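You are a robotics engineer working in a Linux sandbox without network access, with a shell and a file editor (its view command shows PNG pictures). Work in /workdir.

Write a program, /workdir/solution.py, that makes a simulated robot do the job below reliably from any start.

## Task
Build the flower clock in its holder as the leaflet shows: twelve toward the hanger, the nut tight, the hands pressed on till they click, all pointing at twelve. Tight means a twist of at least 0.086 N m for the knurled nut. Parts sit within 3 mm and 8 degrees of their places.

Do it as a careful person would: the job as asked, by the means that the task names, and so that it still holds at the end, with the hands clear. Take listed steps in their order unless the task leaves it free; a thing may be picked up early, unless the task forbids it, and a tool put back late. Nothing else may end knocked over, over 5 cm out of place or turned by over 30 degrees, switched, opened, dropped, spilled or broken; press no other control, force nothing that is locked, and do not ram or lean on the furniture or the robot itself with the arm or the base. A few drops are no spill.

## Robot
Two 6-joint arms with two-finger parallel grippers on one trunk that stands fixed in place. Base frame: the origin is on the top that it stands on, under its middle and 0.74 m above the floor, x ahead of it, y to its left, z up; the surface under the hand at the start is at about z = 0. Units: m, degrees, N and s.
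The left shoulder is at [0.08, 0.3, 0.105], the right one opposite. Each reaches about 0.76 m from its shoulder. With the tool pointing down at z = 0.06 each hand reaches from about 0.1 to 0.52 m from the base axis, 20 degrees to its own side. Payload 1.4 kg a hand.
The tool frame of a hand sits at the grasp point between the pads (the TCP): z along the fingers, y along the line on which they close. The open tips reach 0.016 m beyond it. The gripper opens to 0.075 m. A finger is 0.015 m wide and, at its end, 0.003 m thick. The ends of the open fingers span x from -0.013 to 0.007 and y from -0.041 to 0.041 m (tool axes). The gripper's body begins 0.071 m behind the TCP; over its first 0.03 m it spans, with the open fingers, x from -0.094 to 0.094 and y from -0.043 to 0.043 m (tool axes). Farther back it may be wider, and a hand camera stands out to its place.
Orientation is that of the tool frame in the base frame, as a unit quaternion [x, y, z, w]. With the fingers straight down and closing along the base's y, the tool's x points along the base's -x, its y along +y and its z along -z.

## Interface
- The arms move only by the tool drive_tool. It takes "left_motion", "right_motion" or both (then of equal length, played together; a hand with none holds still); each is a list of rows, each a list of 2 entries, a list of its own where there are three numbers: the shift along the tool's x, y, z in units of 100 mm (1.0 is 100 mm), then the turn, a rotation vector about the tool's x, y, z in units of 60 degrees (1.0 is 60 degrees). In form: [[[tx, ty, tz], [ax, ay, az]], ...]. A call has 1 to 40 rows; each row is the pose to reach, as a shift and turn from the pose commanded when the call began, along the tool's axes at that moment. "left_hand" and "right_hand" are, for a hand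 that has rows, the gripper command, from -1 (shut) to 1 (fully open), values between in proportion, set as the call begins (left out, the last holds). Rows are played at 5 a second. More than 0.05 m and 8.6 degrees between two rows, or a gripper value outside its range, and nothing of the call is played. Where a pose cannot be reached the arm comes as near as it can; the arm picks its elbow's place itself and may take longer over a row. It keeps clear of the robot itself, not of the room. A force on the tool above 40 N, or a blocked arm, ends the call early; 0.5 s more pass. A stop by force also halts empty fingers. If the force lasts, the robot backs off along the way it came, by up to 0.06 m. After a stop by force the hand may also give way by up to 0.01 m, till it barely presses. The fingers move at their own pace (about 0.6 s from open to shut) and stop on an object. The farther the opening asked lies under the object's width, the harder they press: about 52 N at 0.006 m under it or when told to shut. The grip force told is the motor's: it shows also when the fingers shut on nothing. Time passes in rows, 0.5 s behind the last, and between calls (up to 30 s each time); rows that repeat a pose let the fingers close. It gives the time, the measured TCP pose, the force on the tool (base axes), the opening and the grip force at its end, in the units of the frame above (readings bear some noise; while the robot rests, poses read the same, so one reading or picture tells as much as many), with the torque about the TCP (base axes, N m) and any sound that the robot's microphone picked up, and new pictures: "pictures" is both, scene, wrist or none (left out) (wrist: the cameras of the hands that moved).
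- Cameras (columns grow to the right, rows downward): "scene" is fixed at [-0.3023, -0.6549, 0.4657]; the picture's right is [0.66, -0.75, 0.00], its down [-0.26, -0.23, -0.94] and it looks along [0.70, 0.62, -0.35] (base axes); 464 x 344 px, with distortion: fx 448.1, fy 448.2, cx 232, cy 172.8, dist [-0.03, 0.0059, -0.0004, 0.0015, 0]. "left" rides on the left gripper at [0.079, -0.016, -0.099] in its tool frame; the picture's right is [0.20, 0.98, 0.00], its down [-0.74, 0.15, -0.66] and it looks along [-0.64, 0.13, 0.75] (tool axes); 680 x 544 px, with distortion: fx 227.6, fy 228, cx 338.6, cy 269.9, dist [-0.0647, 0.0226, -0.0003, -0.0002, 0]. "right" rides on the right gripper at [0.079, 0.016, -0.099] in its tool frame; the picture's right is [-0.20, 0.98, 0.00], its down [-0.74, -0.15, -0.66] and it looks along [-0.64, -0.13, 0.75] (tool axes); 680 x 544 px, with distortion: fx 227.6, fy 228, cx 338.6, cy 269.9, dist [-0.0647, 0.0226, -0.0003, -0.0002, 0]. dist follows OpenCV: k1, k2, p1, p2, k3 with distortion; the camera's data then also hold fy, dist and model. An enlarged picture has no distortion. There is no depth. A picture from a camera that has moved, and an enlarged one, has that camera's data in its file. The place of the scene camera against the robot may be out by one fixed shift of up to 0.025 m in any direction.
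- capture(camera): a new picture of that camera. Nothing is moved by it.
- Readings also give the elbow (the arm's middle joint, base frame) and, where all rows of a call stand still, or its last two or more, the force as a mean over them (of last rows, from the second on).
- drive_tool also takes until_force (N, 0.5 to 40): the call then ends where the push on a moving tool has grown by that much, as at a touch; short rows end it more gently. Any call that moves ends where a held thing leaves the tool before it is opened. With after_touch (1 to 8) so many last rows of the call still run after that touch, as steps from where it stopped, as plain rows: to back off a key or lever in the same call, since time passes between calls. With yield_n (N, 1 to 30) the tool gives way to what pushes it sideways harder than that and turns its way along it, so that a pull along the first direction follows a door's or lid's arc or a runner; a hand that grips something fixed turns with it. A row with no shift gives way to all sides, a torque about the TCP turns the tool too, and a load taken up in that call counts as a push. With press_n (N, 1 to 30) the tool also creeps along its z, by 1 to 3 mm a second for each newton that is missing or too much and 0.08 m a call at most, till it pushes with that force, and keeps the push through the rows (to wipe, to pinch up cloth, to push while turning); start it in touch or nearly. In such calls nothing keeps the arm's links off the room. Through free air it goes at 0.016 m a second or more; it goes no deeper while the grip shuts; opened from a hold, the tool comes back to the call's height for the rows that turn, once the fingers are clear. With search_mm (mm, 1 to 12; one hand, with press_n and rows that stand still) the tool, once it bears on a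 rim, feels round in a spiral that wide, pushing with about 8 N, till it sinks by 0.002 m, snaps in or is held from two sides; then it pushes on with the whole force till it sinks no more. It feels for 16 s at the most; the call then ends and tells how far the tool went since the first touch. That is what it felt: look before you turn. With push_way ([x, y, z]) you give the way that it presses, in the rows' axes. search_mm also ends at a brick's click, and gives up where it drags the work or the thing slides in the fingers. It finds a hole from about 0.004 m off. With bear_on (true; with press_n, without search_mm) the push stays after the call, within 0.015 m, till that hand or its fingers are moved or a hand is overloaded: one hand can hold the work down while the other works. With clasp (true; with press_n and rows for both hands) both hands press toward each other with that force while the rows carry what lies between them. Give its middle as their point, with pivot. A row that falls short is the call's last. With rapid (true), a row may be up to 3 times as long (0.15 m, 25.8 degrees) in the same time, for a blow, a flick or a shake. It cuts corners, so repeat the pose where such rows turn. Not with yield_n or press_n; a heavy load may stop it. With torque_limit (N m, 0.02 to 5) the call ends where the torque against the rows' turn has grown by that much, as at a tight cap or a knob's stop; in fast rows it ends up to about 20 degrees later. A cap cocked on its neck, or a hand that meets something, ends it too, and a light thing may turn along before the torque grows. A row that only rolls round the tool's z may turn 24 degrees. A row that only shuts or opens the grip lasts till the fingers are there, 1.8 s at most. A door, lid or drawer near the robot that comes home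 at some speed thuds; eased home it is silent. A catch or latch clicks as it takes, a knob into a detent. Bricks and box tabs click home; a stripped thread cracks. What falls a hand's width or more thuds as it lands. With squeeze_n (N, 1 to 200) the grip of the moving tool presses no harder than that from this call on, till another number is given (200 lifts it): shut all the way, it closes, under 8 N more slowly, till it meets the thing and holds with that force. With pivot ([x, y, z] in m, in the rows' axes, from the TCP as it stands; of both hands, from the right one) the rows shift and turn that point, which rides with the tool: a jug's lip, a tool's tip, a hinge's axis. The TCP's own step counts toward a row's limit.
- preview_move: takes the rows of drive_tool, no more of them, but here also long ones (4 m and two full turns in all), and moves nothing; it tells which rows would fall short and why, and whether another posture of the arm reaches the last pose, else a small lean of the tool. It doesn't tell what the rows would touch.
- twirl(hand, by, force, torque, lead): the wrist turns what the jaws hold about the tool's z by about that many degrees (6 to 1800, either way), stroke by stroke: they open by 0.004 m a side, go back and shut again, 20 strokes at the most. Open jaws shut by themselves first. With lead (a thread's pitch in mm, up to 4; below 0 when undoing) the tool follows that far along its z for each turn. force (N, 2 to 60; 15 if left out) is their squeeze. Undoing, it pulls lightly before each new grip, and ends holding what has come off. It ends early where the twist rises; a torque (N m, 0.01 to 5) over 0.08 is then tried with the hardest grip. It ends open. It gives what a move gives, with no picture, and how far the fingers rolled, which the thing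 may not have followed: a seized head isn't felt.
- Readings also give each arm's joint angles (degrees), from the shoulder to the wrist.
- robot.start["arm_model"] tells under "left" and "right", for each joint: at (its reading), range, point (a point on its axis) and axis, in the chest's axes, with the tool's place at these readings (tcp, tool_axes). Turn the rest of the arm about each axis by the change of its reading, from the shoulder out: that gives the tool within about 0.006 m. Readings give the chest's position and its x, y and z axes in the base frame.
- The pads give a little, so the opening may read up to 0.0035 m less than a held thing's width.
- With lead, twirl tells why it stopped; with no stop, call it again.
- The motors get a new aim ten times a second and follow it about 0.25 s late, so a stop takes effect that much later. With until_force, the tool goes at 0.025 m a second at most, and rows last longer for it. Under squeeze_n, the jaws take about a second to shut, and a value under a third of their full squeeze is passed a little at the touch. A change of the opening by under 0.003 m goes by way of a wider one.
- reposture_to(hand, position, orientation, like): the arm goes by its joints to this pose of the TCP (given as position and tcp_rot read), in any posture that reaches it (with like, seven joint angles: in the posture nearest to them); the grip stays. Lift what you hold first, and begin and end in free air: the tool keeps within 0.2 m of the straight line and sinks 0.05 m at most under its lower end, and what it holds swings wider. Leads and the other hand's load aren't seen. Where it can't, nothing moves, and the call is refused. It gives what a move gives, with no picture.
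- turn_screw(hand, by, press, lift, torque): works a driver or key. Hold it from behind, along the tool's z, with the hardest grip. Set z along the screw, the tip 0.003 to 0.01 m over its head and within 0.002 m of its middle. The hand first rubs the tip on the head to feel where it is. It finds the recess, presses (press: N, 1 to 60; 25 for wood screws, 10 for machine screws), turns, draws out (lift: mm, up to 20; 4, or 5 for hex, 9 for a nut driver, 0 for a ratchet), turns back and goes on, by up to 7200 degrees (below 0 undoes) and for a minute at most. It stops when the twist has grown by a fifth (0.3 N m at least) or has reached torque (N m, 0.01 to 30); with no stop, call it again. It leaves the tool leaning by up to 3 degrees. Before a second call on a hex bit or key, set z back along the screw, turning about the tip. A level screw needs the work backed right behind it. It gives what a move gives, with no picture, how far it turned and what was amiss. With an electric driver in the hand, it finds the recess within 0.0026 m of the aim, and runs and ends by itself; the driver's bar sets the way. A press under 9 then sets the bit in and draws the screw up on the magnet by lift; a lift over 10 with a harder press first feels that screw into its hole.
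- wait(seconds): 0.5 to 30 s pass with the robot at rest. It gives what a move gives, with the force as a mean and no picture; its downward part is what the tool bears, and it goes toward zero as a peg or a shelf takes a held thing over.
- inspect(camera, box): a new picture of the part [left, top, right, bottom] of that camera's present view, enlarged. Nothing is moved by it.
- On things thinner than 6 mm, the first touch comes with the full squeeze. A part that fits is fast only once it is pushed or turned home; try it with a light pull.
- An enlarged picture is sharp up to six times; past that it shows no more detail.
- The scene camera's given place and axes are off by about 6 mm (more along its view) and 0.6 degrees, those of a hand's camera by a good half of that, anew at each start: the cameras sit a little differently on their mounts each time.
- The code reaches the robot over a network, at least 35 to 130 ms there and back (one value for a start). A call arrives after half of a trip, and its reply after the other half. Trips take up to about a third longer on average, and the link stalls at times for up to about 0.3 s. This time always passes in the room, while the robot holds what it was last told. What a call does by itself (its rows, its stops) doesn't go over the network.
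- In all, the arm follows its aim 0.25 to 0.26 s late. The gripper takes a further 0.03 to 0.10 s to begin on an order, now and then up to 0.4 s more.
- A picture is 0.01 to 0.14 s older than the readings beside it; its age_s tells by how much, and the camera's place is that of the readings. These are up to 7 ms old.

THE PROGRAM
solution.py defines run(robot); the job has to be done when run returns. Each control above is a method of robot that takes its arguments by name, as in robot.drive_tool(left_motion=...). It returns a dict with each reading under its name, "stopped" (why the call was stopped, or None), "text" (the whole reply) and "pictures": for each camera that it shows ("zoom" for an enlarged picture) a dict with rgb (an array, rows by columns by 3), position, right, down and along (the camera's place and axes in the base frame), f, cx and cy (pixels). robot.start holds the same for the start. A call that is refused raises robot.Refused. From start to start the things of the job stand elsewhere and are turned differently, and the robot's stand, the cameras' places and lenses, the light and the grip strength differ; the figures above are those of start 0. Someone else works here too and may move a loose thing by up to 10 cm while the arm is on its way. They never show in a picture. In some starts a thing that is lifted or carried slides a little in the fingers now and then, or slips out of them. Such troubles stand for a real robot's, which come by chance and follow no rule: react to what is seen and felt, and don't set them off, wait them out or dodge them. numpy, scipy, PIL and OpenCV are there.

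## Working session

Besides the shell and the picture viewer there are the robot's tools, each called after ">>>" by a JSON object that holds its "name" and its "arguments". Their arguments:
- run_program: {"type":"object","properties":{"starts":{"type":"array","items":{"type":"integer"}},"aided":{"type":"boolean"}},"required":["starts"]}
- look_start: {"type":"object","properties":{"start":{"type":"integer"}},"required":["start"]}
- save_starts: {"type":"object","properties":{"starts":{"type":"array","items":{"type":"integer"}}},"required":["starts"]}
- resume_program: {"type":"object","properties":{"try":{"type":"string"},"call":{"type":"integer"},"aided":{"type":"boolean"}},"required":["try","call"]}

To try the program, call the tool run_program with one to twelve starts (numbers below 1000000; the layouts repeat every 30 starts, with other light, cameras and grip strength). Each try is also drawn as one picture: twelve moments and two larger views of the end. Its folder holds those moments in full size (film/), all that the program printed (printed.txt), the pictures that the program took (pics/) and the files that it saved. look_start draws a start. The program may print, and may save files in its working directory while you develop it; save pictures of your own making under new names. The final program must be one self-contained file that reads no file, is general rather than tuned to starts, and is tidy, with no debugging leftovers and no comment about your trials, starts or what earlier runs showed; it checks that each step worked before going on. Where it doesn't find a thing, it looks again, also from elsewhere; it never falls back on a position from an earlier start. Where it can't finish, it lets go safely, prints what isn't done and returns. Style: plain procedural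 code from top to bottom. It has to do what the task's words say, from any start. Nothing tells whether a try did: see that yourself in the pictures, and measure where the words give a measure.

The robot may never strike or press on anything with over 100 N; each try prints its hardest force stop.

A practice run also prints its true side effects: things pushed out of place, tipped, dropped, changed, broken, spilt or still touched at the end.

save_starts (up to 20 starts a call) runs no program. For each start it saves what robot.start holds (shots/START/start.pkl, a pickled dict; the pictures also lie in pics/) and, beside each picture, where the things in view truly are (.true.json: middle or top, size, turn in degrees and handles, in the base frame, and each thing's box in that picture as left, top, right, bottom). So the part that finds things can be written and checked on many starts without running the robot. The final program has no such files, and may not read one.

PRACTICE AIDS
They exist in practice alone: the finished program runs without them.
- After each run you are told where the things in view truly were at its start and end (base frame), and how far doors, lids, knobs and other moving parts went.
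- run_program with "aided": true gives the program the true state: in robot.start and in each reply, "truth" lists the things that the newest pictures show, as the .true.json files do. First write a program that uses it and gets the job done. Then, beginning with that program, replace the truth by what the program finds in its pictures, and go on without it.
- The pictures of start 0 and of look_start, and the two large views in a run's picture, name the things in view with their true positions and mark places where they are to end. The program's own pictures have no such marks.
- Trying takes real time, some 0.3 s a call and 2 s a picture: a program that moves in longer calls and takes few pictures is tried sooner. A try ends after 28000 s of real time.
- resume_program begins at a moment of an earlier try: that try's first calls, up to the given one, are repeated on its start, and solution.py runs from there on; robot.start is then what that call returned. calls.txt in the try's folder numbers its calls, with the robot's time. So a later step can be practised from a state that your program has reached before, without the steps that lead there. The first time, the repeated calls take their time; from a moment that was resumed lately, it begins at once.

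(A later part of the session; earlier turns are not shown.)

```bash
cd /workdir; cat src/e_plan.py
```

```text
# ---------------------------------------------------------------- keeping clear

def surface_points(name):
    """Points spread over a thing, for keeping clear of it."""
    if name == "holder":
        return np.vstack([frame_points(*BLOCK, 8), frame_points(*BLOCK[:2], 0.028, 4), frame_points(*PLATE, 12)])
    if name == "movement":
        return np.vstack([frame_points(*CASE, 5), [[0, 0, z] for z in (0.065, 0.075, 0.085, SHAFT_TIP)]])
    if name in FIXTURES:
        pegs = [(np.array(row[5]) * MM, 0.012 if row[5][2] > 30 else 0.004) for row in PARTS.values() if row[4] == name]
        rings = [ring_points(r, z, 6, p[:2]) for p, r in pegs for z in (p[2] / 2 + 0.005, p[2] + 0.004)]
        return np.vstack([frame_points(*BOARD, 22), *rings])
    if name == HANGER:
        return frame_points(0.033, 0.015, HEIGHT[name], 5) + [0.019, 0, 0]
    if name == DIAL:
        return np.vstack([ring_points(r, HEIGHT[name], n) for r, n in ((0.06, 36), (0.045, 24), (0.028, 14))])
    pointer = [[x, 0, POINTER_TOP] for x in np.linspace(0.01, POINTER[name][-1, 0], 6)] if name in POINTER else []
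    return np.array([*ring_points(RADIUS[name], HEIGHT[name], 12), *pointer])


SURFACE = {name: surface_points(name) for name in (*FIXTURES, *PARTS)}
TRUNK = np.vstack([*(balls(ring_points(0.041, z, 16), 0.012) for z in (0.005, 0.025, 0.045)), [0, 0, 0.075, 0.05],
                   balls([[-0.38 * z, 0, 0.095 + z] for z in np.arange(0.02, 0.4, 0.03)], 0.035)])


def posture(hand, heading, distance, turn, height=0.16):
    """Joint angles with the tool down; the heading and the hand's turn count toward the robot's middle."""
    s = -SIDE[hand]
    place = arm_base(hand) * [1, 1, 0] + rz(s * heading) @ [distance, 0, height]
    return inverse(hand, pose(place, downward(s * (heading + turn))))


def parked(hand):
    return posture(hand, -50, 0.2, 0, 0.2)


def is_parked(hand):
    return np.abs(read_joints(hand) - parked(hand)).max() < 6


def surroundings(hand, skip=(), alone=False):
    """Balls for all that an arm must keep clear of; if alone, the other arm is taken to be parked."""
    other = OTHER[hand]
    q = parked(other) if alone else read_joints(other)
    T = tool_pose(other, q)
    found = [TRUNK, np.vstack(link_balls(other, q)) + [0, 0, 0, 0.02], balls(apply(T, finger_corners(opening(other))), 0.02),
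             balls(apply(T, [[-0.05, 0, -0.09], [-0.044, 0, -0.15], [0.01, 0, -0.1], [0.06, 0, -0.105]]), 0.07)]
    for name, thing in W["things"].items():
        if name not in skip and thing["on"] != hand:
            found.append(balls(apply(thing_pose(name), SURFACE[name]), 0))
    return np.vstack(found)


def gap_to(solids, points, radii):
    return min(((points @ s[:, :3].T + s[:, 3]).max(1) - radii).min() for s in solids)


def gap_to_room(points, radii=0.0):
    """How far points stay from the table with its boards, and from the leaflet."""
    return (points[:, 2] - BOARD[2] - radii).min(), (leaflet_gap(points) - radii).min()


def clearance(hand, q, width, around, T=None):
    """The least gaps around the fingers and around the rest of the arm."""
    T = tool_pose(hand, q) if T is None else T
    upper, lower = link_balls(hand, q)
    local, radii = apply(inv(T), around[:, :3]), around[:, 3]
    fingers = min(gap_to(FINGER_SOLIDS[s], local - [0, s * width / 2, 0], radii) for s in (1, -1))
    fingers = min(fingers, gap_to_room(apply(T, finger_corners(width)))[1])
    links = np.vstack([upper[3:], lower])
    own = np.linalg.norm(upper[:, :3] - apply(T, W["mount"][hand][:3, 3]), axis=1).min() - 0.068
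    body = min(gap_to(PALM_SOLIDS, local, radii), gap_to(PALM_SOLIDS[:2], apply(inv(T), upper[:, :3]), upper[:, 3]), own,
               (np.linalg.norm(links[:, None, :3] - around[:, :3], axis=2) - links[:, 3:] - radii).min(),
               *gap_to_room(apply(T, np.vstack(PALM))), *gap_to_room(links[:, :3], links[:, 3]))
    return fingers, body


def comfort(hand, poses, width, around, margin=0.0):
    """Below 0 where the tool can't take these poses; 1 and more where there is room to spare."""
    least = 2.0
    for T in poses:
        if joint_room(inverse(hand, T)) < -6:
            return -9.0
    for T in poses:
        q = joints_for(hand, T)
        if joint_room(q) < -2:
            return -9.0
        fingers, body = clearance(hand, q, width, around, T)
        least = min(least, (joint_room(q) - 1) / 5, (fingers - margin - MM) / (4 * MM), (body - margin - 3 * MM) / (12 * MM))
        if least < 0:
            break
    return least


def way_lack(hand, corners, around):
    """By how much a way in joint space comes nearer to things than it should; near its ends it has to."""
    gaps, places, load = [], [], held_by(hand)
    inside = inv(tool_pose(hand)) @ thing_pose(load) if load else None
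    for a, b in zip(corners, corners[1:]):
        for q in np.linspace(a, b, int(np.abs(b - a).max() / 2) + 2):
            T = tool_pose(hand, q)
            gap = min(*clearance(hand, q, opening(hand), around, T), gap_to_room(apply(T, finger_corners(opening(hand))))[0])
            if load:
                gap = min(gap, gap_to(SOLIDS[load], apply(inv(T @ inside), around[:, :3]), around[:, 3]),
                          *gap_to_room(apply(T @ inside, SURFACE[load])))
            gaps.append(gap)
            places.append(T[:3, 3])
    gone = np.r_[0, np.cumsum(np.linalg.norm(np.diff(places, axis=0), axis=1))]
    wanted = np.minimum(np.minimum(gaps[0] + 0.1 * gone, gaps[-1] + 0.1 * (gone[-1] - gone)) - 3 * MM, 0.02)
    return max((wanted - gaps).max(), 0)


def raised(hand, q, height):
    """The posture that the shoulder and the elbow alone lift to about this height."""
    q = np.array(q, float)
    while forward(hand, q)[2, 3] < height and q[2] > LOW[2] + 8:
        near = np.linalg.norm((forward(hand, q)[:3, 3] - arm_base(hand))[:2]) < 0.3
        q += [0, -0.3, -1, 1, 0, 0] if near and q[3] < HIGH[3] - 4 else [0, -0.5, 0, 0, 0, 0]
    return q


def plain_ways(hand, start, goal):
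    """Ways in joint space, the plainest first."""
    yield [start, goal]
    for height in (0.07, 0.11, 0.13, 0.15, 0.2, 0.26):
        yield [start, raised(hand, start, height), raised(hand, goal, height), goal]
    for height in (0.15, 0.2, 0.26):
        a, b = raised(hand, start, height), raised(hand, goal, height)
        for share in (0.5, 0, 1):
            yield [start, a, np.r_[a[0] + share * (b[0] - a[0]), 0, 85, 50, (a[4:] + b[4:]) / 2], b, goal]
        yield [start, a, np.r_[a[0], 0, 85, 50, a[4:]], np.r_[b[0], 0, 85, 50, b[4:]], b, goal]


def winding_ways(hand, start, goal):
    """Ways through a posture picked at random, farther and farther from the straight one."""
    chance = np.random.default_rng(0)
    for stray in np.linspace(2, 25, 150):
        a, b = (raised(hand, q, forward(hand, q)[2, 3] + chance.uniform(0.01, 0.12)) for q in (start, goal))
        between = a + (b - a) * chance.uniform(0.2, 0.8) + chance.normal(0, stray, 6)
        yield [start, a, np.clip(between, LOW + 3, HIGH - 3), b, goal]


def clear_way(hand, goal, ways=plain_ways):
    """The corners of the first way to joint readings that keeps well clear of everything, or else of the best; or None."""
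    regain(hand)
    around, options = surroundings(hand), []
    for way in ways(hand, read_joints(hand), goal):
        corners = [b for a, b in zip(way, way[1:]) if np.abs(b - a).max() > 0.3] or [goal]
        lack = way_lack(hand, way, around)
        if lack < min([0.01] + [o[0] for o in options]) and allowed(hand, corners):
            options.append((lack, corners))
            if lack == 0:
                break
    return options[-1][1] if options else None


def travel(hand, goal, width=None):
    """Goes to joint readings; the other arm makes way if it has to and holds nothing."""
    other = OTHER[hand]
    for _ in range(3):
        corners = clear_way(hand, goal)
        aside = not corners and not held_by(other) and not is_parked(other) and clear_way(other, parked(other))
        if aside:
            glide(other, aside, 0.03)
            corners = clear_way(hand, goal)
        corners = corners or clear_way(hand, goal, winding_ways)
        if not corners:
            raise Unfinished(f"the {hand} arm has no clear way")
        if not glide(hand, corners, 0.03, width=width):
            return
    raise Unfinished(f"the {hand} arm was stopped on its way")


def park(hand):
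    if not is_parked(hand):
        travel(hand, parked(hand))


# ---------------------------------------------------------------- choosing grips

# How far (mm) the finger tips reach below a part that has room under it
DIP = {HANGER: 4.5, GASKET: 5.5, SPACER: -2.0, WASHER: 5.5, NUT: 2.5,
       "hour hand": -1.0, "minute hand": -1.5, "second hand": -1.5}
PINCH_RADIUS = 0.04  # how near the finger tips come to the dial's middle
DIAL_RELEASE = 0.073  # the height at which the dial is let go


def top_grip(name, yaw, lean, room=0.0):
    """The tool in a part's frame as it grips the part from above; room is the free height under the part."""
    R = downward(yaw, lean)
    dip = min(DIP[name], room / MM - 1.5)
    inward = min(5.2, (1.3 if room else 0.3 * HEIGHT[name] / MM) / max(np.tan(abs(lean) * DEG), 1e-3))
    lowest = R @ [np.copysign(5.2 * MM, lean + 0.01), 0, TIP + 0.5 * MM]
    balance = [(name == HANGER) * (4 * MM if room else 18 * MM), 0, 0]
    return pose(balance - lowest - rz(yaw) @ [np.copysign(inward * MM, lean + 0.01), 0, dip * MM], R)


def dip_of(grip):
    """How far the finger tips reach below the part."""
    return -apply(grip, FINGER[[0, 4]])[:, 2].min()


def side_grip(flip, aside, yaw, tilt):
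    """The tool in the dial's frame as it pinches the rim, coming in along the heading yaw.

    Where the tool is tilted, the pinch lifts the near side of the dial about the far edge of its stand.
    """
    R = rz(yaw) @ ry(90 + tilt) @ rz(90 * flip)
    middle = [0, 0, HEIGHT[DIAL] / 2 + 0.012 * np.tan(tilt * DEG)]
    return pose(middle + R @ [aside, 0, -TIP - np.sqrt(PINCH_RADIUS ** 2 - aside ** 2)], R)


def pinch_opening(tilt):
    return 0.02 + 0.144 * np.tan(tilt * DEG)


def seat_pose(name, yaw=0.0, height=None):
    return thing_pose("movement") @ pose((0, 0, SEAT[name] if height is None else height), rz(yaw))


def around_clock(hand):
    return surroundings(hand, ["movement", *[name for name in PARTS if is_on(name, "movement")]], True)


def around_part(hand, name, T):
    """What is in the way of a hand that grips a part at T; the part's own pin is not."""
    around = surroundings(hand, [name], True)
    return around[(np.linalg.norm(around[:, :2] - T[:2, 3], axis=1) > 0.006) | (around[:, 3] > 0)]


def placing_comfort(hand, name, grip, yaw, around):
    poses = [seat_pose(name, yaw, z) @ grip for z in (SEAT[name] + max(dip_of(grip), 3 * MM), SHAFT_TIP + 0.01)]
    width = 0.01 if name == DIAL else 2 * RADIUS[name] + 0.008
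    return comfort(hand, poses, width, around)


def facing_cost(hand, T):
    """Turning the wrist far from its middle costs a little."""
    q = inverse(hand, T)
    return 9.0 if q is None else (q[5] / 110) ** 2


def best_placing(hand, name, grip):
    """The worth, the comfort and the part's heading for the best way to put it on with this grip."""
    around, options = around_clock(hand), []
    for yaw in np.arange(-180, 180, 15) if is_round(name) else [0]:
        room = placing_comfort(hand, name, grip, yaw, around)
        options.append((min(room, 1.2) - 0.3 * facing_cost(hand, seat_pose(name, yaw) @ grip), room, yaw))
    return max(options)


def choose_top_grip(name, T, under, to_clock=True):
    """The worth, the hand and the grip, from above, with which a part that lies at T is best taken up and to the clock."""
    options = []
    for hand in SIDE:
        around = around_part(hand, name, T)
        for lean in (10, 5, 15, 0, 20, 25, 30, -10, -20, -30) + (35, 40, 45) * (not to_clock):
            if options and max(o[0] for o in options) > 1.2 - abs(lean - 10) / 50:
                continue
            picks = []
            for yaw in np.arange(-180, 180, 15) if is_round(name) else (0, -12, 12) if name in POINTER else (0, 180):
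                grip = top_grip(name, yaw, lean, under)
                room = comfort(hand, [T @ grip, lifted(T @ grip, 0.03)], open_for(name), around)
                if room > 0:
                    eye = (T @ grip @ W["mount"][hand])[:3, 3]
                    unseen = behind_things(eye, apply(T, SURFACE[name]), name).mean() * (not under)
                    askew = 0 if is_round(name) else abs(yaw) / (30 if name in POINTER else 100)
                    picks.append((min(room, 1.2) - 0.3 * facing_cost(hand, T @ grip) - askew - unseen, yaw))
            for worth, yaw in sorted(picks, reverse=True)[:1 if is_round(name) else 3]:
                grip = top_grip(name, yaw, lean, under)
                placing, room, _ = best_placing(hand, name, grip) if to_clock else (2, 2, 0)
                if room > 0:
                    options.append((min(worth, placing) - abs(lean - 10) / 50, hand, grip))
    return max(options, key=lambda o: o[0], default=None)


def free_spot(hand, name, grip):
    """A place on the table where this hand can put a part down, and from where it is best taken to the clock; or None."""
    around, holder, spots = surroundings(hand, [], True), thing_pose("holder")[:2, 3], []
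    yaws = range(-180, 180, 60) if is_round(name) else (0, -30, 30, -60, 60)
    for x, aside, yaw in product((0.16, 0.19, 0.22, 0.25, 0.3), np.arange(-0.24, 0.25, 0.04), yaws):
        T = pose((x, holder[1] + aside, 0), rz(yaw))
        if not ground(apply(T, np.vstack([SURFACE[name] * 1.4, ring_points(0.03, 0, 8)]))).any():
            room = comfort(hand, [lifted(T @ grip, z) for z in (2 * MM, 0.03)], open_for(name), around)
            cramped = abs(np.linalg.norm(T[:2, 3] - holder) - 0.18) / 0.05
            if room > 0.3:
                spots.append((min(room, 1.5) - cramped - facing_cost(hand, T @ grip) - abs(yaw) / 150, T))
    options = []
    for _, T in sorted(spots, key=lambda spot: -spot[0])[:30]:
        options.append(((choose_top_grip(name, T, 0) or [-9])[0], T))
        if max(o[0] for o in options) > 1.1 - len(options) / 25:
            break
    return max(options, key=lambda o: o[0])[1] if options else None


def side_grips(hand, pinch, ends, width, around):
    """For each heading, the worth and the tilt of the best pinch with which the tool can take its poses."""
    best = {}
    for yaw in range(-180, 180, 6):
        for tilt in (0, 3, 6, 9, 12, 15):
            if best.get(yaw, [-9])[0] < 1 - tilt / 25:
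                room = comfort(hand, ends(side_grip(*pinch, yaw, tilt)), width(tilt), around)
                if room > 0:
                    best[yaw] = max(best.get(yaw, (-9, 0)), (min(room, 1.0) - tilt / 25, tilt))
    return best


def dial_placings(hand, pinch):
    name = DIAL
    low, high = seat_pose(name, 0, DIAL_RELEASE), seat_pose(name, 0, SHAFT_TIP + 0.015)
    return side_grips(hand, pinch, lambda grip: [low @ grip, low @ grip @ pose((0, 0, -0.03)), high @ grip],
                      lambda tilt: 0.01, surroundings(hand, [name, SPACER], True))


def choose_side_grip():
    """The hand and the pinches with which the dial is best taken and put, twelve ahead if that can be."""
    T = thing_pose(DIAL)
    options = []
    for aside in (0, 0.025, -0.025):
        for hand in SIDE:
            for pinch in ((1, aside), (-1, aside)):
                picks = side_grips(hand, pinch, lambda grip: [T @ grip, T @ grip @ pose((0, 0, -0.04)), lifted(T @ grip, 0.02)],
                                   pinch_opening, surroundings(hand, [DIAL], True))
                for b, (put, put_tilt) in dial_placings(hand, pinch).items() if picks else ():
                    options += [(min(pick, put) + (pick + put) / 10 - 0.2 * (a != b) - abs(wrap(b - a)) / 500,
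                                 hand, (*pinch, a, tilt), (*pinch, b, put_tilt)) for a, (pick, tilt) in picks.items()]
        if options and max(options)[0] > 0.85:
            break
    return max(options, default=None)


# ---------------------------------------------------------------- watching with the other hand

GRIPPER_AXIS = np.linspace([-0.02, 0, -0.07], [-0.02, 0, -0.15], 5)
GRIPPERS_APART = 0.195  # the robot refuses to bring the two axes much nearer
WORKING_DEPTH = 0.045  # how far the watched hand must be free to go down


def viewpoints(hand, points, nearest, ahead):
    """Tool poses from which a hand's camera has a good view of some points, past the other arm; best first.

    The hand may be turned aside from the view. The white leaflet is a poor backdrop, and ahead is
    what it is worth to look along the robot's x.
    """
    around, options = surroundings(hand), []
    other = np.vstack([apply(lifted(tool_pose(OTHER[hand]), -drop), GRIPPER_AXIS) for drop in np.linspace(0, WORKING_DEPTH, 3)])
    for distance, aside in product(nearest + np.array([0, 0.03, 0.06, 0.1, 0.14]), (0, 38, -38)):
        for heading, steep in product(range(-180, 180, 15), (26, 36, 48, 60, 72)):
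            eye = points.mean(0) - distance * (rz(heading) @ ry(steep))[:, 0]
            R = downward(heading + aside, 76 - steep - 0.45 * abs(aside))
            T = pose(eye - R @ W["mount"][hand][:3, 3], R)
            backdrop = eye + (points - eye) * eye[2] / (eye[2] - points[:, 2:])
            worth = min(steep, 48) / 50 + steep / 200 + ahead * np.cos(heading * DEG) - (leaflet_gap(backdrop) < 0).mean()
            worth -= 4 * (distance - nearest) + abs(aside) / 200
            apart = np.linalg.norm(apply(T, GRIPPER_AXIS)[:, None] - other, axis=2).min() > GRIPPERS_APART
            if apart and (len(options) < 5 or worth + 1 > options[4][0]):
                room = comfort(hand, [T], FULL_OPENING, around, 0.015)
                if room > 0:
                    options.append((worth + min(room, 1) - 3 * hidden(hand, points, eye=eye).mean(), T))
                    options.sort(key=lambda o: -o[0])
    return [T for _, T in options[:5]]


def watch(hand, points, nearest=0.18, ahead=0.0):
    """Takes a hand to where it has a good view of some points and leaves the other one free; tells whether it got there."""
    other = OTHER[hand]
    for T in viewpoints(hand, points, nearest, ahead):
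        corners = clear_way(hand, needed_joints(hand, T))
        if corners and not glide(hand, corners, 0.03, width=FULL_OPENING):
            if not held_by(other) or allowed(other, [swung_up(other, read_joints(other), -WORKING_DEPTH)], "the other arm"):
                return True
    park(hand)
    return False
```

```bash
cd /workdir; cat src/f_tasks.py | head -420
```

```text
# ---------------------------------------------------------------- looking around

BOARD_OF = {"left": "dial board", "right": "hands board"}
# Where a hand goes to look: heading of the arm toward the middle, distance from its foot, turn of the hand toward the middle
LOOKOUTS = [(0, 0.21, 0), (40, 0.25, 10), (-30, 0.21, -10), (55, 0.27, 35), (20, 0.27, 0), (65, 0.33, 0), (-60, 0.22, -10)]


def see_fixtures(picture):
    """Looks for the large things that stand still; gives those that were found."""
    standing = [name for name in (*FIXTURES, DIAL) if name in W["things"] and W["things"][name]["on"] not in SIDE]
    return {name for name in standing if see(picture, name, 0.55)}


def look_out(hand, spot):
    if spot[0] > 45:
        park(OTHER[hand])
    travel(hand, posture(hand, *spot), FULL_OPENING)
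    picture = wide_picture(hand)
    find_mount(hand, picture)
    see_fixtures(picture)
    return picture


def survey():
    """Finds the boards, the holder and, if it shows, the spacer."""
    for hand in SIDE:
        find_mount(hand, prepared(hand, W["lens"][hand]))
    for turn, spot in enumerate(LOOKOUTS):
        for hand in SIDE:
            wanted = [name for name in (BOARD_OF[hand], "holder") if name not in W["things"]]
            if turn < 2 or wanted or not W["mounted"][hand]:
                picture = look_out(hand, spot)
                for name in wanted:
                    find_fixture(picture, name)
                if turn and SPACER not in W["things"] and all(name in W["things"] for name in FIXTURES):
                    find_loose(picture, SPACER)
    missing = [name for name in FIXTURES if name not in W["things"]]
    missing += [f"{hand} fingers" for hand in SIDE if not W["mounted"][hand]]
    if missing:
        raise Unfinished("not found: " + ", ".join(missing))


def look_for(picture, name):
    """Looks for a part on its peg, on the shaft and lying about."""
    hand, board = picture["hand"], PARTS[name][4]
    if board and in_view(picture, thing_pose(board)[:3, 3]) and not see(picture, board, 0.4):
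        find_fixture(picture, board)
    pins = [(board, apply(thing_pose(board), peg_pose(name)[:3, 3]))] if board else []
    pins += [("movement", on_axis(rest_height(name)))] * (name in W["taken"])
    return any(in_view(picture, place) and find_near(hand, name, place, on) for on, place in pins) or find_loose(picture, name)


def search(name):
    """Looks around for a part that isn't where it was thought to be, first near its last place."""
    place = W["last place"].pop(name, np.array([0.25, -0.1, 0])) * [1, 1, 0]
    hands = sorted(SIDE, key=lambda hand: np.linalg.norm(place - arm_base(hand)))
    for hand in hands:
        park(OTHER[hand])
        if watch(hand, ring_points(0.03, ground(place[None])[0] + 0.01, 8, place), 0.22):
            picture = wide_picture(hand)
            see_fixtures(picture)
            if look_for(picture, name):
                return
    for hand in hands:
        park(OTHER[hand])
        if any(look_for(look_out(hand, spot), name) for spot in LOOKOUTS):
            return
    raise Unfinished(f"the {name} is nowhere to be seen")


def study(hand, name, wide=True):
    """Looks closely at a part; tells whether it was found."""
    if wide:
        picture = wide_picture(hand)
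        see_fixtures(picture)
        see(picture, name)
    middle = apply(thing_pose(name), SURFACE[name].mean(0))
    picture = close_picture(hand, middle, np.ptp(SURFACE[name], axis=0).max() + 0.06)
    if is_on(name, "movement"):
        see(picture, "movement")
    return see(picture, name, shifted=True)


def study_shaft(hands, name, wide=True):
    """Looks closely, with one hand's camera or both, at the shaft and at a part over it or on it."""
    pictures = []
    for hand in hands:
        if wide:
            picture = wide_picture(hand)
            if not {"holder", "movement", DIAL} & see_fixtures(picture):
                find_fixture(picture, "holder")
        pictures.append(close_picture(hand, (on_axis(0.08) + apply(thing_pose(name), SURFACE[name].mean(0))) / 2, 0.1))
        for other in (NUT, *POINTER, "movement"):
            if other == "movement" or other != name and is_on(other, "movement"):
                see(pictures[-1], other)
    return see(pictures[0], name, shifted=True, also=pictures[1:])


# ---------------------------------------------------------------- taking parts

SQUEEZE = 20
FINGER_TIPS = np.array([0, 0, TIP])


def in_hand(hand, name):
    return inv(tool_pose(hand)) @ thing_pose(name)


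def on_shaft(name):
    """A part's pose in the movement's frame."""
    return inv(thing_pose("movement")) @ thing_pose(name)


def on_axis(height):
    """The point at a height on the shaft's axis."""
    return apply(thing_pose("movement"), np.array([0, 0, height]))


def clear_rise(name):
    """How far a part has to go up to be free of its peg or of the shaft."""
    return max(0.02, SHAFT_TIP + 0.01 - on_shaft(name)[2, 3]) if is_on(name, "movement") else 0.02


def room_under(name):
    """How far the finger tips may reach below a part where it lies."""
    if is_on(name, None):
        return 0.0
    return max(on_shaft(name)[2, 3] - SEAT[name] - MM, MM * (name in POINTER)) if is_on(name, "movement") else 8 * MM


def close_in(hand, name, grip):
    """Brings the open fingers round a part to a millimetre or so; tells whether they got there."""
    point, goal = inv(grip)[:3, 3], thing_pose(name)[:3, 3]
    trim(hand, point, goal, 0.8 * MM, 0.6 * MM, 6)
    for _ in range(2):
        if apply(tool_pose(hand), point)[2] < goal[2] - MM:  # a stretched arm goes down in finer steps than up
            glide(hand, [swung_up(hand, read_joints(hand), 0.008)])
            sink(hand, point, goal[2], 1)
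            trim(hand, point, goal, 0.8 * MM, 3 * MM, 4)
    return np.linalg.norm(apply(tool_pose(hand), point) - goal) < 4.5 * MM


def grasp(hand, name, grip):
    """Closes the fingers on a part from above."""
    rise = clear_rise(name)
    park(OTHER[hand])
    travel(hand, over(hand, thing_pose(name) @ grip, rise + 0.015), open_for(name))
    for height, step in ((HEIGHT[name] + 0.004, 0.008), (MM, 0.004)):
        if not study(hand, name) and shown(hand, name) > 0.4:
            lose(name, "is not where it was")
        if comfort(hand, [thing_pose(name) @ grip], open_for(name), around_part(hand, name, thing_pose(name))) < -0.1:
            raise Mishap(f"the {name} needs another grip")
        move(hand, lifted(thing_pose(name) @ grip, height), step)
    study(hand, name, False)
    if not close_in(hand, name, grip):
        lift(hand, rise)
        raise Mishap(f"the fingers don't get round the {name}")
    if not room_under(name) and HEIGHT[name] < 3 * MM:
        sink(hand, inv(grip)[:3, 3], thing_pose(name)[2, 3] - 2.5 * MM, 1)
    ease(hand)
    set_opening(hand, 0, SQUEEZE)
    doubt(name, spread(0.5, 0.15, 1.5, 5))
    if not holds(hand, name):
        set_opening(hand, open_for(name))
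        lift(hand, rise)
        lose(name, "was missed by the fingers")
    study(hand, name, False)
    hand_over(name, hand)
    W["taken"].add(name)


def take(hand, name, grip):
    rise = clear_rise(name)
    grasp(hand, name, grip)
    if name in POINTER and W["clicked"]:
        let_go(hand, name)
        raise Mishap(f"the {name} has clicked on as it was gripped")
    lift(hand, rise, 0.005)
    doubt(name, spread(0.15, 0.15, 1.5, 1))


def set_down(hand, name, T):
    """Lays the part in the hand down at a pose."""
    travel(hand, over(hand, T @ inv(in_hand(hand, name)), 0.025))
    see_fixtures(wide_picture(hand))
    move(hand, lifted(T, 5 * MM) @ inv(in_hand(hand, name)), 0.006)
    sink(hand, in_hand(hand, name)[:3, 3], T[2, 3] - 3 * MM, 1.5)
    ease(hand)
    lying = pose((*thing_pose(name)[:2, 3], T[2, 3] if name == DIAL else 0), rz(yaw_of(thing_pose(name))))
    suppose(name, None, lying, spread(3, 0.3, 1.5, 4))
    if name == DIAL:
        withdraw(hand)
    else:
        set_opening(hand, open_for(name))
        lift(hand, 0.03)


def pick(name):
    """Takes a part with a grip that serves for putting it on, by way of the table where that is much easier; gives the hand."""
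    direct, relay = (choose_top_grip(name, thing_pose(name), room_under(name), to_clock) for to_clock in (True, False))
    if relay and (direct is None or relay[0] > direct[0] + 0.7 and HEIGHT[name] > 3 * MM):
        _, hand, grip = relay
        take(hand, name, grip)
        put_away(hand)
        direct = choose_top_grip(name, thing_pose(name), 0)
    if direct is None:
        raise Mishap(f"there is no way to grip the {name}")
    _, hand, grip = direct
    take(hand, name, grip)
    return hand


# ---------------------------------------------------------------- putting parts on the shaft

def off_axis(name):
    return np.linalg.norm(on_shaft(name)[:2, 3])


def step_of(name):
    """The radius, the foot and the top of the step of the shaft on which a part sits."""
    return SHAFT[1 + list(POINTER).index(name) if name in POINTER else 0]


def entry_height(name):
    return step_of(name)[2]


def rest_height(name):
    """Where a part comes to lie when it is put on."""
    return THREAD_START if name == NUT else SEAT[name]


def twelve():
    """The heading for the hands: midway between the hanger's line and the dial's twelve."""
    return yaw_of(on_shaft(DIAL)) / 2 if is_on(DIAL, "movement") else 0.0


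def at_twelve(name, allowed_turn):
    """Whether a clock hand points the way of both the hanger and the dial's twelve."""
    return all(abs(yaw_of(on_shaft(name)) - line) < allowed_turn for line in (0, 2 * twelve()))


def sits(name):
    """Whether a part is seen to lie on its seat."""
    if not is_on(name, "movement") or off_axis(name) > 2.5 * MM:
        return False
    T = on_shaft(name)
    above = T[2, 3] - rest_height(name)
    if name in POINTER:  # the hubs look alike, so an outline may be matched to the hub below
        return above < 2.5 * MM and tilt_of(T) < 9 and at_twelve(name, 8 if W["clicked"] else 5)
    return abs(above) < 2 * MM and tilt_of(T) < 5 and (name != HANGER or abs(yaw_of(T)) < 5)


def centre(hand, name, tolerance, tries):
    """Brings the hole of the part in the hand to where the shoulder will lower it onto its step of the shaft."""
    hole = in_hand(hand, name)[:3, 3]
    fall = point_jacobian(hand, read_joints(hand), hole)[:3, SHOULDER]
    goal = on_axis(entry_height(name)) + fall / fall[2] * (on_shaft(name)[2, 3] - entry_height(name))
    trim(hand, hole, goal, tolerance, 5 * MM, tries)


def lower(hand, name, height, push=3.0):
    return sink(hand, in_hand(hand, name)[:3, 3], on_axis(height)[2], push)


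def work_down(hand, name, height, push=3.0):
    """Lowers the part in the hand onto its step of the shaft, and wiggles it where it is held up on the step's edge."""
    for size in (1.5 * MM, 3 * MM, 0):
        if lower(hand, name, height, push) or W["clicked"] or not size:
            return
        if name not in POINTER and on_shaft(name)[2, 3] < entry_height(name) - 2 * MM:
            return
        wiggle(hand, in_hand(hand, name)[:3, 3], size)


def thread(hand, name, yaw):
    """Brings the part in the hand down the shaft and onto its own step.

    The fingers hide most of a pointer from their own camera, so the other hand's camera watches it from the side.
    """
    entry, top, cameras = entry_height(name), SHAFT_TIP + 0.012, [hand]

    def start():
        grip = inv(in_hand(hand, name))
        too_deep = name in POINTER and dip_of(grip) > 2.2 * MM
        if too_deep or placing_comfort(hand, name, grip, yaw, around_clock(hand)) < -0.6:
            put_away(hand)
            raise Mishap(f"the {name} has slid too far in the fingers")
        return swung_up(hand, needed_joints(hand, seat_pose(name, yaw, entry) @ grip), top - entry)

    def lies_below(height, off):
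        if not W["clicked"]:
            ease(hand)
            doubt(name, spread(0.15, 0.5, 1.5, 0.5))
            study_shaft(cameras, name, False)
        return W["clicked"] or on_shaft(name)[2, 3] < height and off_axis(name) < off

    travel(hand, start())
    for attempt in range(4):
        for _ in range(4):
            study_shaft(cameras, name)
            if np.abs(start() - read_joints(hand)).max() < 2.5 and off_axis(name) < 5 * MM:
                break
            glide(hand, [start()], 0.006)
        if name in POINTER and attempt % 2 == 0:
            pointer = apply(thing_pose(name), SURFACE[name][-5:] + [0, 0, MM])
            cameras = [hand] + [OTHER[hand]] * watch(OTHER[hand], pointer, 0.18, 0.5)
            study_shaft(cameras, name)
        centre(hand, name, 0.7 * MM, 6)
        lower(hand, name, entry + 4.5 * MM)
        study_shaft(cameras, name)
        if is_round(name) or abs(yaw_of(on_shaft(name)) - yaw) < 3.5 and (name == HANGER or W["pointer seen"]):
            centre(hand, name, 0.35 * MM, 5)
            work_down(hand, name, max(entry - 3 * MM, rest_height(name)))
            if lies_below(entry - 1.5 * MM, 3 * MM):
                if name not in POINTER or press(hand, name) and lies_below(SEAT[name] + 0.7 * MM, 1.2 * MM):
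                    return
        lift(hand, top - on_shaft(name)[2, 3], 0.005)
    put_away(hand)
    raise Mishap(f"the {name} won't go onto the shaft in this grip")


def press(hand, name):
    """Presses the clock hand in the grip down, harder and harder, till it clicks; False if it points wrong for that."""
    straight = abs(yaw_of(on_shaft(name)) - twelve()) < 5
    for push in (1.5, 3, 5, 8):
        if straight and not W["clicked"]:
            lower(hand, name, SEAT[name] - 5 * MM, push)
    return straight or W["clicked"]


def let_go(hand, name):
    """Leaves a part on the clock and looks how it sits."""
    ease(hand)
    unsure = spread(0.1, 0.3, 0.5, 3) if W["clicked"] else spread(0.3, 0.7, 1.5, 3)
    suppose(name, "movement", pose((0, 0, rest_height(name)), rz(yaw_of(on_shaft(name)))), unsure)
    set_opening(hand, open_for(name))
    lift(hand, SHAFT_TIP + 0.012 - min(rest_height(name), 0.085))
    if not study(hand, name):
        lose(name, "is not on its seat")


def fit_ring(name):
    hand = pick(name)
    yaw = best_placing(hand, name, inv(in_hand(hand, name)))[2]
    thread(hand, name, yaw)
    release = max(rest_height(name), SEAT[name] + dip_of(inv(in_hand(hand, name))) + MM) + 0.5 * MM
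    if release < 0.066:
        move(hand, seat_pose(name, yaw, release + 3.5 * MM) @ inv(in_hand(hand, name)), 0.004)
        study_shaft([hand], name, False)
    lower(hand, name, release, 1.5)
    let_go(hand, name)


def press_again(name):
    """Grips a clock hand that lies loose on its step high on the hub, and presses it."""
    choice = choose_top_grip(name, thing_pose(name), room_under(name))
    if choice is None:
        raise Unfinished(f"there is no way to grip the {name}")
    _, hand, grip = choice
    W["clicked"] = None
    grasp(hand, name, lifted(grip, 0.8 * MM))
    pressed = press(hand, name)
    let_go(hand, name)
    if pressed and W["clicked"] is None:  # a click that falls between two calls isn't heard
        W["clicked"] = on_shaft(name)[2, 3] < SEAT[name] + 0.8 * MM


def fit_hand(name):
    if W["clicked"]:
        raise Unfinished(f"the {name} has clicked on askew")
    if sits(name):
        press_again(name)
    else:
        hand = pick(name)
        thread(hand, name, twelve())
        let_go(hand, name)


# ---------------------------------------------------------------- the dial

def study_dial(hand):
    """Tells whether the dial was found."""
    see_fixtures(wide_picture(hand))
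    picture = close_picture(hand, thing_pose(DIAL)[:3, 3], 0.19)
    see(picture, "holder")
    see(picture, DIAL, shifted=True)
    read_dial(picture)
    return see(picture, DIAL)


def pinch_dial(hand, pinch):
    """Takes the dial off its stand by the rim."""
    grip = side_grip(*pinch)
    park(OTHER[hand])
    travel(hand, needed_joints(hand, thing_pose(DIAL) @ grip @ pose((0, 0, -0.04))), pinch_opening(pinch[-1]))
    if not {DIAL, "dial board"} & see_fixtures(wide_picture(hand)):
        picture = wide_picture(OTHER[hand])
        if in_view(picture, thing_pose(DIAL)[:3, 3]) and not {DIAL, "dial board"} & see_fixtures(picture):
            lose(DIAL, "is not where it was")
    move(hand, thing_pose(DIAL) @ grip)
    see_fixtures(wide_picture(hand))
    trim(hand, inv(grip)[:3, 3], thing_pose(DIAL)[:3, 3], 3 * MM, 1.5 * MM)
    ease(hand)
    set_opening(hand, 0, 6)
    set_opening(hand, 0, 40)
    T = in_hand(hand, DIAL)
    up = np.array([0, np.sign(T[1, 2]), 0])
    R = cv2.Rodrigues(np.cross(T[:3, 2], up))[0] @ T[:3, :3]
    suppose(DIAL, hand, pose(T[:3, 3] * [1, 0, 1] - up * HEIGHT[DIAL] / 2, R), spread(2, 1.5, 2.5, 1.5))
    W["taken"].add(DIAL)
    lift(hand, 0.025, 0.012)


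def withdraw(hand):
    """Lets go of the dial's rim."""
    set_opening(hand, 0.01, 6)
    back = tool_pose(hand)[:3, 2] * [-1, -1, 0]
```

```bash
cd /workdir; cat src/f_tasks.py | tail -n +421; cat src/z_run.py; cat dev/s_log.py; cat dev/s2.py; cat dev/build.py
```

```text
    move(hand, pose(0.04 * back / np.linalg.norm(back)) @ tool_pose(hand))


def lay_dial(hand, pinch):
    """Puts the dial on the shaft while the other hand's camera watches."""
    helper = OTHER[hand]

    def aim(height):
        R = thing_pose("movement")[:3, :3] @ side_grip(*pinch)[:3, :3]
        return pose(on_axis(height) - R @ in_hand(hand, DIAL)[:3, 3], R)

    def look():
        see_fixtures(wide_picture(hand))
        see(close_picture(hand, on_axis(0.075), 0.1), "movement")
        return study_dial(helper)

    travel(hand, needed_joints(hand, aim(SHAFT_TIP + 0.018)))
    if not watch(helper, apply(thing_pose(DIAL), np.vstack([ring_points(0.055, 0.003, 12), ring_points(0.003, 0.003, 4)]))):
        raise Unfinished(f"the {helper} hand has no place to look from")
    for _ in range(4):
        for _ in range(4):
            if not (look() or look()):
                lose(DIAL, "is not seen in the fingers")
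            if off_axis(DIAL) < MM and on_shaft(DIAL)[2, 3] < SHAFT_TIP + 0.014:
                break
            trim(hand, in_hand(hand, DIAL)[:3, 3], on_axis(SHAFT_TIP + 0.008), 0.7 * MM, 4 * MM)
        lower(hand, DIAL, 0.085, 1.5)
        look()
        if off_axis(DIAL) < 2.5 * MM and on_shaft(DIAL)[2, 3] < 0.089:
            centre(hand, DIAL, 0.4 * MM, 5)
            work_down(hand, DIAL, DIAL_RELEASE + 2 * MM, 2)
            doubt(DIAL, spread(0.5, 0.5, 1.5, 1))
            if study_dial(helper) and off_axis(DIAL) < 2.5 * MM and on_shaft(DIAL)[2, 3] < 0.0785:
                break
        move(hand, aim(SHAFT_TIP + 0.012), 0.008)
    else:
        raise Unfinished("the dial won't go onto the shaft")
    ease(hand)
    suppose(DIAL, "movement", pose((0, 0, SEAT[DIAL]), rz(yaw_of(on_shaft(DIAL)))), spread(0.4, 0.5, 1.0, 2))
    withdraw(hand)
    if not study_dial(helper):
        lose(DIAL, "is not on its seat")


def fit_dial(name):
    choice = None if is_on(name, None) else choose_side_grip()
    if choice is None:
        raise Unfinished("there is no way to grip the dial")
    _, hand, taking, putting = choice
    pinch_dial(hand, taking)
    lay_dial(hand, putting)


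# ---------------------------------------------------------------- turning the nut and the dial

NUT_OPENING, DIAL_OPENING = 0.03, 0.07
SNUG, TIGHT = 0.1, 0.125  # N m at which a stroke ends
DIAL_LEAD = 2.5  # degrees by which the nut drags the dial along as it is tightened


def about_shaft(turner, turn, height):
    """The tool with its finger tips round the shaft at a height, turned from its middle heading."""
    R = downward(turner["middle"] + turn, turner["lean"])
    return thing_pose("movement") @ pose((0, 0, height), R) @ pose((0, 0, -TIP - 0.5 * MM))


def choose_turner():
    """The hand, its lean, its middle heading and the half width of its strokes for turning about the shaft."""
    options = []
    for hand in SIDE:
        around = surroundings(hand, ["movement", *PARTS], True)
        for lean in (0, 5, 10):
            turner = {"hand": hand, "lean": lean, "middle": 0}
            turner["middle"] = min(range(-180, 180, 5), key=lambda turn: facing_cost(hand, about_shaft(turner, turn, 0.075)))
            for half in (90, 60, 30):
                poses = [about_shaft(turner, turn, z) for turn in range(-half, half + 1, 30) for z in (SEAT[WASHER], 0.085)]
                room = comfort(hand, poses, DIAL_OPENING, around)
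                if room > 0:
                    far = np.linalg.norm(thing_pose("movement")[:2, 3] - arm_base(hand)[:2])
                    options.append((half / 30 + min(room, 1.5) - far - lean / 25, dict(turner, half=half)))
    if not options:
        raise Unfinished("neither hand can turn about the shaft")
    return max(options, key=lambda o: o[0])[1]


def swing(turner, turn, height, pace=8.0, **options):
    """Turns the tool about the shaft, by pace degrees a row; gives why it stopped early, or None."""
    hand = turner["hand"]
    T = inv(thing_pose("movement")) @ tool_pose(hand)
    start = [wrap(yaw_of(T) + 180 - turner["middle"]), apply(T, FINGER_TIPS)[2] - 0.5 * MM]
    ways = np.linspace(start, [turn, height], int(abs(turn - start[0]) / (2 * pace - 2)) + 2)[1:]
    return glide(hand, [needed_joints(hand, about_shaft(turner, *way)) for way in ways], 0.03, pace, **options)


def dial_turn(hand):
    """By how much the dial's twelve is off the hanger's line, as a hand over the shaft sees it."""
    doubt(DIAL, spread(0.1, 0, 0.2, 1))
    picture = wide_picture(hand)
    read_dial(picture)
    see_fixtures(picture)
    return yaw_of(on_shaft(DIAL))


def turn_dial(turner, goal, allowed_miss, pushes):
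    """Turns the dial with the tips of the open fingers pressed on it; tells whether it had to be turned."""
    hand, top, turned = turner["hand"], SEAT[WASHER], False
    for push in pushes:
        by = np.clip(goal - dial_turn(hand), -2 * turner["half"], 2 * turner["half"])
        if abs(by) < allowed_miss:
            break
        set_opening(hand, DIAL_OPENING)
        swing(turner, -by / 2, top + 8 * MM)
        dial_turn(hand)
        sink(hand, FINGER_TIPS, on_axis(top - 2 * MM)[2], 1.5)
        swing(turner, by / 2, top, 2.0, press_n=push)
        lift(hand, 0.01)
        displace(DIAL, pose(R=rz(by * (abs(by) > 30))))
        turned = True
    if turned:
        set_opening(hand, NUT_OPENING)
    return turned


def nut_height(hand, expected):
    """Looks how far down the nut is."""
    suppose(NUT, "movement", pose((0, 0, expected)), spread(0.05, 0.7, 0.1, 0.1))
    picture = close_picture(hand, on_axis(0.08), 0.09)
    see(picture, "movement")
    see(picture, NUT)
    return float(np.clip(on_shaft(NUT)[2, 3], SEAT[NUT], THREAD_START))


def nut_stroke(turner, half, squeeze, pace, limit):
    """One clockwise stroke on the nut; tells whether its twist reached the limit."""
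    hand, height = turner["hand"], on_shaft(NUT)[2, 3]
    swing(turner, half, height + 3 * MM)
    height = nut_height(hand, height)
    trim(hand, FINGER_TIPS, on_axis(height + 2.5 * MM), 1.2 * MM, 1.5 * MM, 5)
    set_opening(hand, 0, squeeze)
    gripped, fall = holds(hand, NUT), PITCH * half / 180
    stopped = gripped and swing(turner, -half, height + 2.5 * MM - fall, pace, torque_limit=limit)
    ease(hand)
    set_opening(hand, NUT_OPENING)
    if gripped and not stopped:
        displace(NUT, pose((0, 0, max(-fall, SEAT[NUT] - on_shaft(NUT)[2, 3]))))
    return "torque" in str(stopped)


def tighten(turner):
    if not any(nut_stroke(turner, 30, 200, 3.0, TIGHT) for _ in range(5)):
        raise Unfinished("the nut won't get tight")


def screw_nut():
    """Runs the nut down, sets the dial's twelve toward the hanger, and tightens the nut."""
    turner = choose_turner()
    hand, half = turner["hand"], turner["half"]
    park(OTHER[hand])
    travel(hand, over(hand, about_shaft(turner, 0, 0.082), 0.02), NUT_OPENING)
    dial_turn(hand)
    move(hand, about_shaft(turner, 0, 0.082))
    turn_dial(turner, DIAL_LEAD, 10, (2, 2, 4, 4))
    aligned = False
    for _ in range(22 * 90 // half):
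        snug = nut_stroke(turner, half, 40, 8.0, SNUG)
        left = on_shaft(NUT)[2, 3] - SEAT[NUT]
        if snug and left < 3 * MM:
            break
        if left < 2.2 * MM and not aligned:
            turn_dial(turner, DIAL_LEAD, 2, (2, 4, 7))
            aligned = True
    else:
        raise Unfinished("the nut won't run down")
    tighten(turner)
    for _ in range(3):
        if abs(dial_turn(hand)) > 4 and turn_dial(turner, DIAL_LEAD / 2, 1.5, (7, 14)):
            tighten(turner)
    swing(turner, 0, 0.08)
    lift(hand, 0.025)
    if not study(hand, NUT) or on_shaft(NUT)[2, 3] > SEAT[NUT] + 3 * MM:
        raise Unfinished("the nut is not down on the washer")
    suppose(NUT, "movement", pose((0, 0, SEAT[NUT])), spread(0.1, 0.3, 0.2, 0.1))


# ---------------------------------------------------------------- the job

def begin(robot):
    W.clear()
    W.update({"robot": robot, "read": robot.start, "clicked": None, "last place": {}, "taken": set()})
    start_filter([*FIXTURES, *PARTS])
    start_cameras()
    start_arms()


def done(name):
    return sits(name) and (W["clicked"] or name not in POINTER)


def put_on(name):
    """Puts a part on the clock, and tries again where that goes wrong."""
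    W["clicked"] = None
    fit = fit_dial if name == DIAL else fit_hand if name in POINTER else fit_ring
    for _ in range(5):
        try:
            if name not in W["things"]:
                search(name)
            if not done(name):
                fit(name)
            if done(name):
                return
        except Mishap as mishap:
            print(f"Trying again: {mishap}.")
    raise Unfinished(f"the {name} won't sit as it should")


def put_away(hand):
    """Lays down what a hand still holds: the dial on its stand, other parts on the table."""
    name = held_by(hand)
    if name is None:
        return
    if off_axis(name) < 5 * MM and on_shaft(name)[2, 3] < SHAFT_TIP:
        lift(hand, SHAFT_TIP + 0.012 - on_shaft(name)[2, 3])
    if name == DIAL:
        set_down(hand, name, thing_pose("dial board") @ peg_pose(name))
        return
    for grip in (inv(in_hand(hand, name)), top_grip(name, 0, 10)):
        spot = free_spot(hand, name, grip)
        if spot is not None:
            set_down(hand, name, spot @ grip @ in_hand(hand, name))
            return
    raise Unfinished(f"there is no place for the {name}")


def check_hands():
    """Looks once more, with the camera that is over the clock, whether all three hands point at twelve."""
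    hand = min(SIDE, key=lambda side: np.linalg.norm(tool_pose(side)[:3, 3] - on_axis(SHAFT_TIP)))
    for name in POINTER:
        study(hand, name, False)
        if not at_twelve(name, 8):
            raise Unfinished(f"the {name} has turned away from twelve")


def run(robot):
    begin(robot)
    steps = [(f"putting on the {name}", put_on, name) for name in (HANGER, GASKET, SPACER, DIAL, WASHER, NUT)]
    steps += [("tightening the nut", screw_nut)]
    steps += [(f"pressing on the {name}", put_on, name) for name in POINTER]
    steps += [("all hands at twelve", check_hands)]
    try:
        survey()
        while steps:
            _, step, *arguments = steps[0]
            step(*arguments)
            steps.pop(0)
    except (Unfinished, robot.Refused) as trouble:
        print(f"Stopped: {trouble}. Not done: {', '.join(step[0] for step in steps)}.")
    for hand in SIDE:
        try:
            put_away(hand)
            park(hand)
        except (Unfinished, Mishap, robot.Refused) as trouble:
            print(f"The {hand} hand is not clear: {trouble}.")

_lose=lose
def lose(name,why,hand=None):
    log('MISHAP',name,why); tr(name); _lose(name,why,hand)
_put_on=put_on
def put_on(name):
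    W['heard']=''
    try: _put_on(name)
    finally: log('STEP',name,name in W['things'] and rel(name),repr(W['heard'])); tr(name)
    if name in (SPACER,NUT): checkpoint(SHORT(name))
_nut_stroke=nut_stroke
def nut_stroke(turner,*a):
    r=_nut_stroke(turner,*a); log('   STROKE',a,r,f"q6 {read_joints(turner['hand'])[5]:.0f}",rel(NUT)); tr(NUT,DIAL); return r
_screw_nut=screw_nut
def screw_nut():
    try: _screw_nut()
    finally: log('STEP screw',rel(NUT),rel(DIAL)); tr(NUT,DIAL)
    checkpoint('tight')
_let_go=let_go
def let_go(hand,name):
    _let_go(hand,name); tr(name)
_press_again=press_again
def press_again(name):
    log('PRESS_AGAIN',name,rel(name)); tr(name); _press_again(name); log('PUSHED',W['heard'],W['clicked'],rel(name)); tr(name)
watch=traced(watch)
def _minit(self,*a): log('RETRY',*a); Exception.__init__(self,*a)
Mishap.__init__=_minit
_Unf=Unfinished.__init__
def _init(self,*a): log('UNFINISHED',*a); Exception.__init__(self,*a)
Unfinished.__init__=_init

def true_pose(name):
    t=DEV['truth'][name]; R=rz(t['yaw']+90)
    off={HANGER:0.019,'hour hand':0.0135,'minute hand':0.0205,'second hand':0.022}.get(name,0)
    return pose(np.r_[t['centre'][:2],t['foot_top_z'][0]]-R@[off,0,0],R)
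def rng():
    if 'rng' not in DEV: DEV['rng']=np.random.default_rng(int(abs(sum(W['robot'].start['left_position'])+sum(W['robot'].start['right_position']))*1e5)+DEV.get('salt',0))
    return DEV['rng']
def let_fall(hand,name,goal,u=None,most=35):
    corners=clear_way(hand,goal) or clear_way(hand,goal,winding_ways); rows=in_rows(hand,corners,0.005,2)
    u=rng().uniform(0,1)**1.3 if u is None else u
    k=int(u*(len(rows)-1)); way=rows[:k+1][::-4][::-1]; around=surroundings(hand)
    for _ in range(6):
        T=forward(hand,way[-1]); d=rng().normal(size=2); d*=rng().uniform(0,most)*DEG/np.linalg.norm(d)
        q=inverse(hand,pose(T[:3,3]+[0,0,0.005])@to_pose(np.r_[0,0,0,d,0])@pose(R=T[:3,:3]))
        if name!=DIAL and joint_room(q)>3 and way_lack(hand,[way[-1],q],around)==0: way=way+[q]; break
    glide(hand,way,0.03)
    place=thing_pose(name)[:3,3]; log('DROP',name,round(u,2),place*1000,round(tilt_of(thing_pose(name))))
    W['last place'][name]=place; del W['things'][name]; set_opening(hand,0.075 if name==DIAL else open_for(name))
    if name==DIAL:
        q=read_joints(hand); glide(hand,[q+[0,0,0,20,0,0]],0.03)
    call('wait',seconds=2)
    return place

_lose=lose
def lose(name,why,hand=None):
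    log('MISHAP',name,why); tr(name); _lose(name,why,hand)
_put_on=put_on
def put_on(name):
    W['heard']=''
    try: _put_on(name)
    finally: log('STEP',name,name in W['things'] and rel(name),repr(W['heard'])); tr(name)
    if name in (SPACER,NUT): checkpoint(SHORT(name))
_nut_stroke=nut_stroke
def nut_stroke(turner,*a):
    r=_nut_stroke(turner,*a); log('   STROKE',a,r,f"q6 {read_joints(turner['hand'])[5]:.0f}",rel(NUT)); tr(NUT,DIAL); return r
_screw_nut=screw_nut
def screw_nut():
    try: _screw_nut()
    finally: log('STEP screw',rel(NUT),rel(DIAL)); tr(NUT,DIAL)
    checkpoint('tight')
_let_go=let_go
def let_go(hand,name):
    _let_go(hand,name); tr(name)
_press_again=press_again
def press_again(name):
    log('PRESS_AGAIN',name,rel(name)); tr(name); _press_again(name); log('PUSHED',W['heard'],W['clicked'],rel(name)); tr(name)
watch=traced(watch)
def _minit(self,*a): log('RETRY',*a); Exception.__init__(self,*a)
Mishap.__init__=_minit
_Unf=Unfinished.__init__
def _init(self,*a): log('UNFINISHED',*a); Exception.__init__(self,*a)
Unfinished.__init__=_init
_run=run
def run(robot):
    DEV['keep']=True
    def job():
        _run(robot); log('END'); 
        tr(*POINTER,DIAL,HANGER)
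        if all(is_on(n,"movement") and at_twelve(n,8) for n in POINTER) and W['clicked']: print('ALL SIT',[DEV['truth'][n]['yaw']+90 for n in (DIAL,*POINTER)])
    guarded(job)
"""python3 dev/build.py [devscript]  -> solution.py (with dev hooks + optional script), always dev/prog.py (plain)"""
import sys,glob
src=''.join(open(f).read() for f in sorted(glob.glob('/workdir/src/*.py')))
open('/workdir/dev/prog.py','w').write(src)
if len(sys.argv)>1:
    if sys.argv[1]=='final': out=src
    else:
        out=src+'\n\n'+open('/workdir/dev/hooks.py').read()
        if sys.argv[1]!='dev': out+='\n\n'+open(sys.argv[1]).read()
    compile(out,'solution.py','exec')
    open('/workdir/solution.py','w').write(out)
print('built',len(src.splitlines()),'lines')
```

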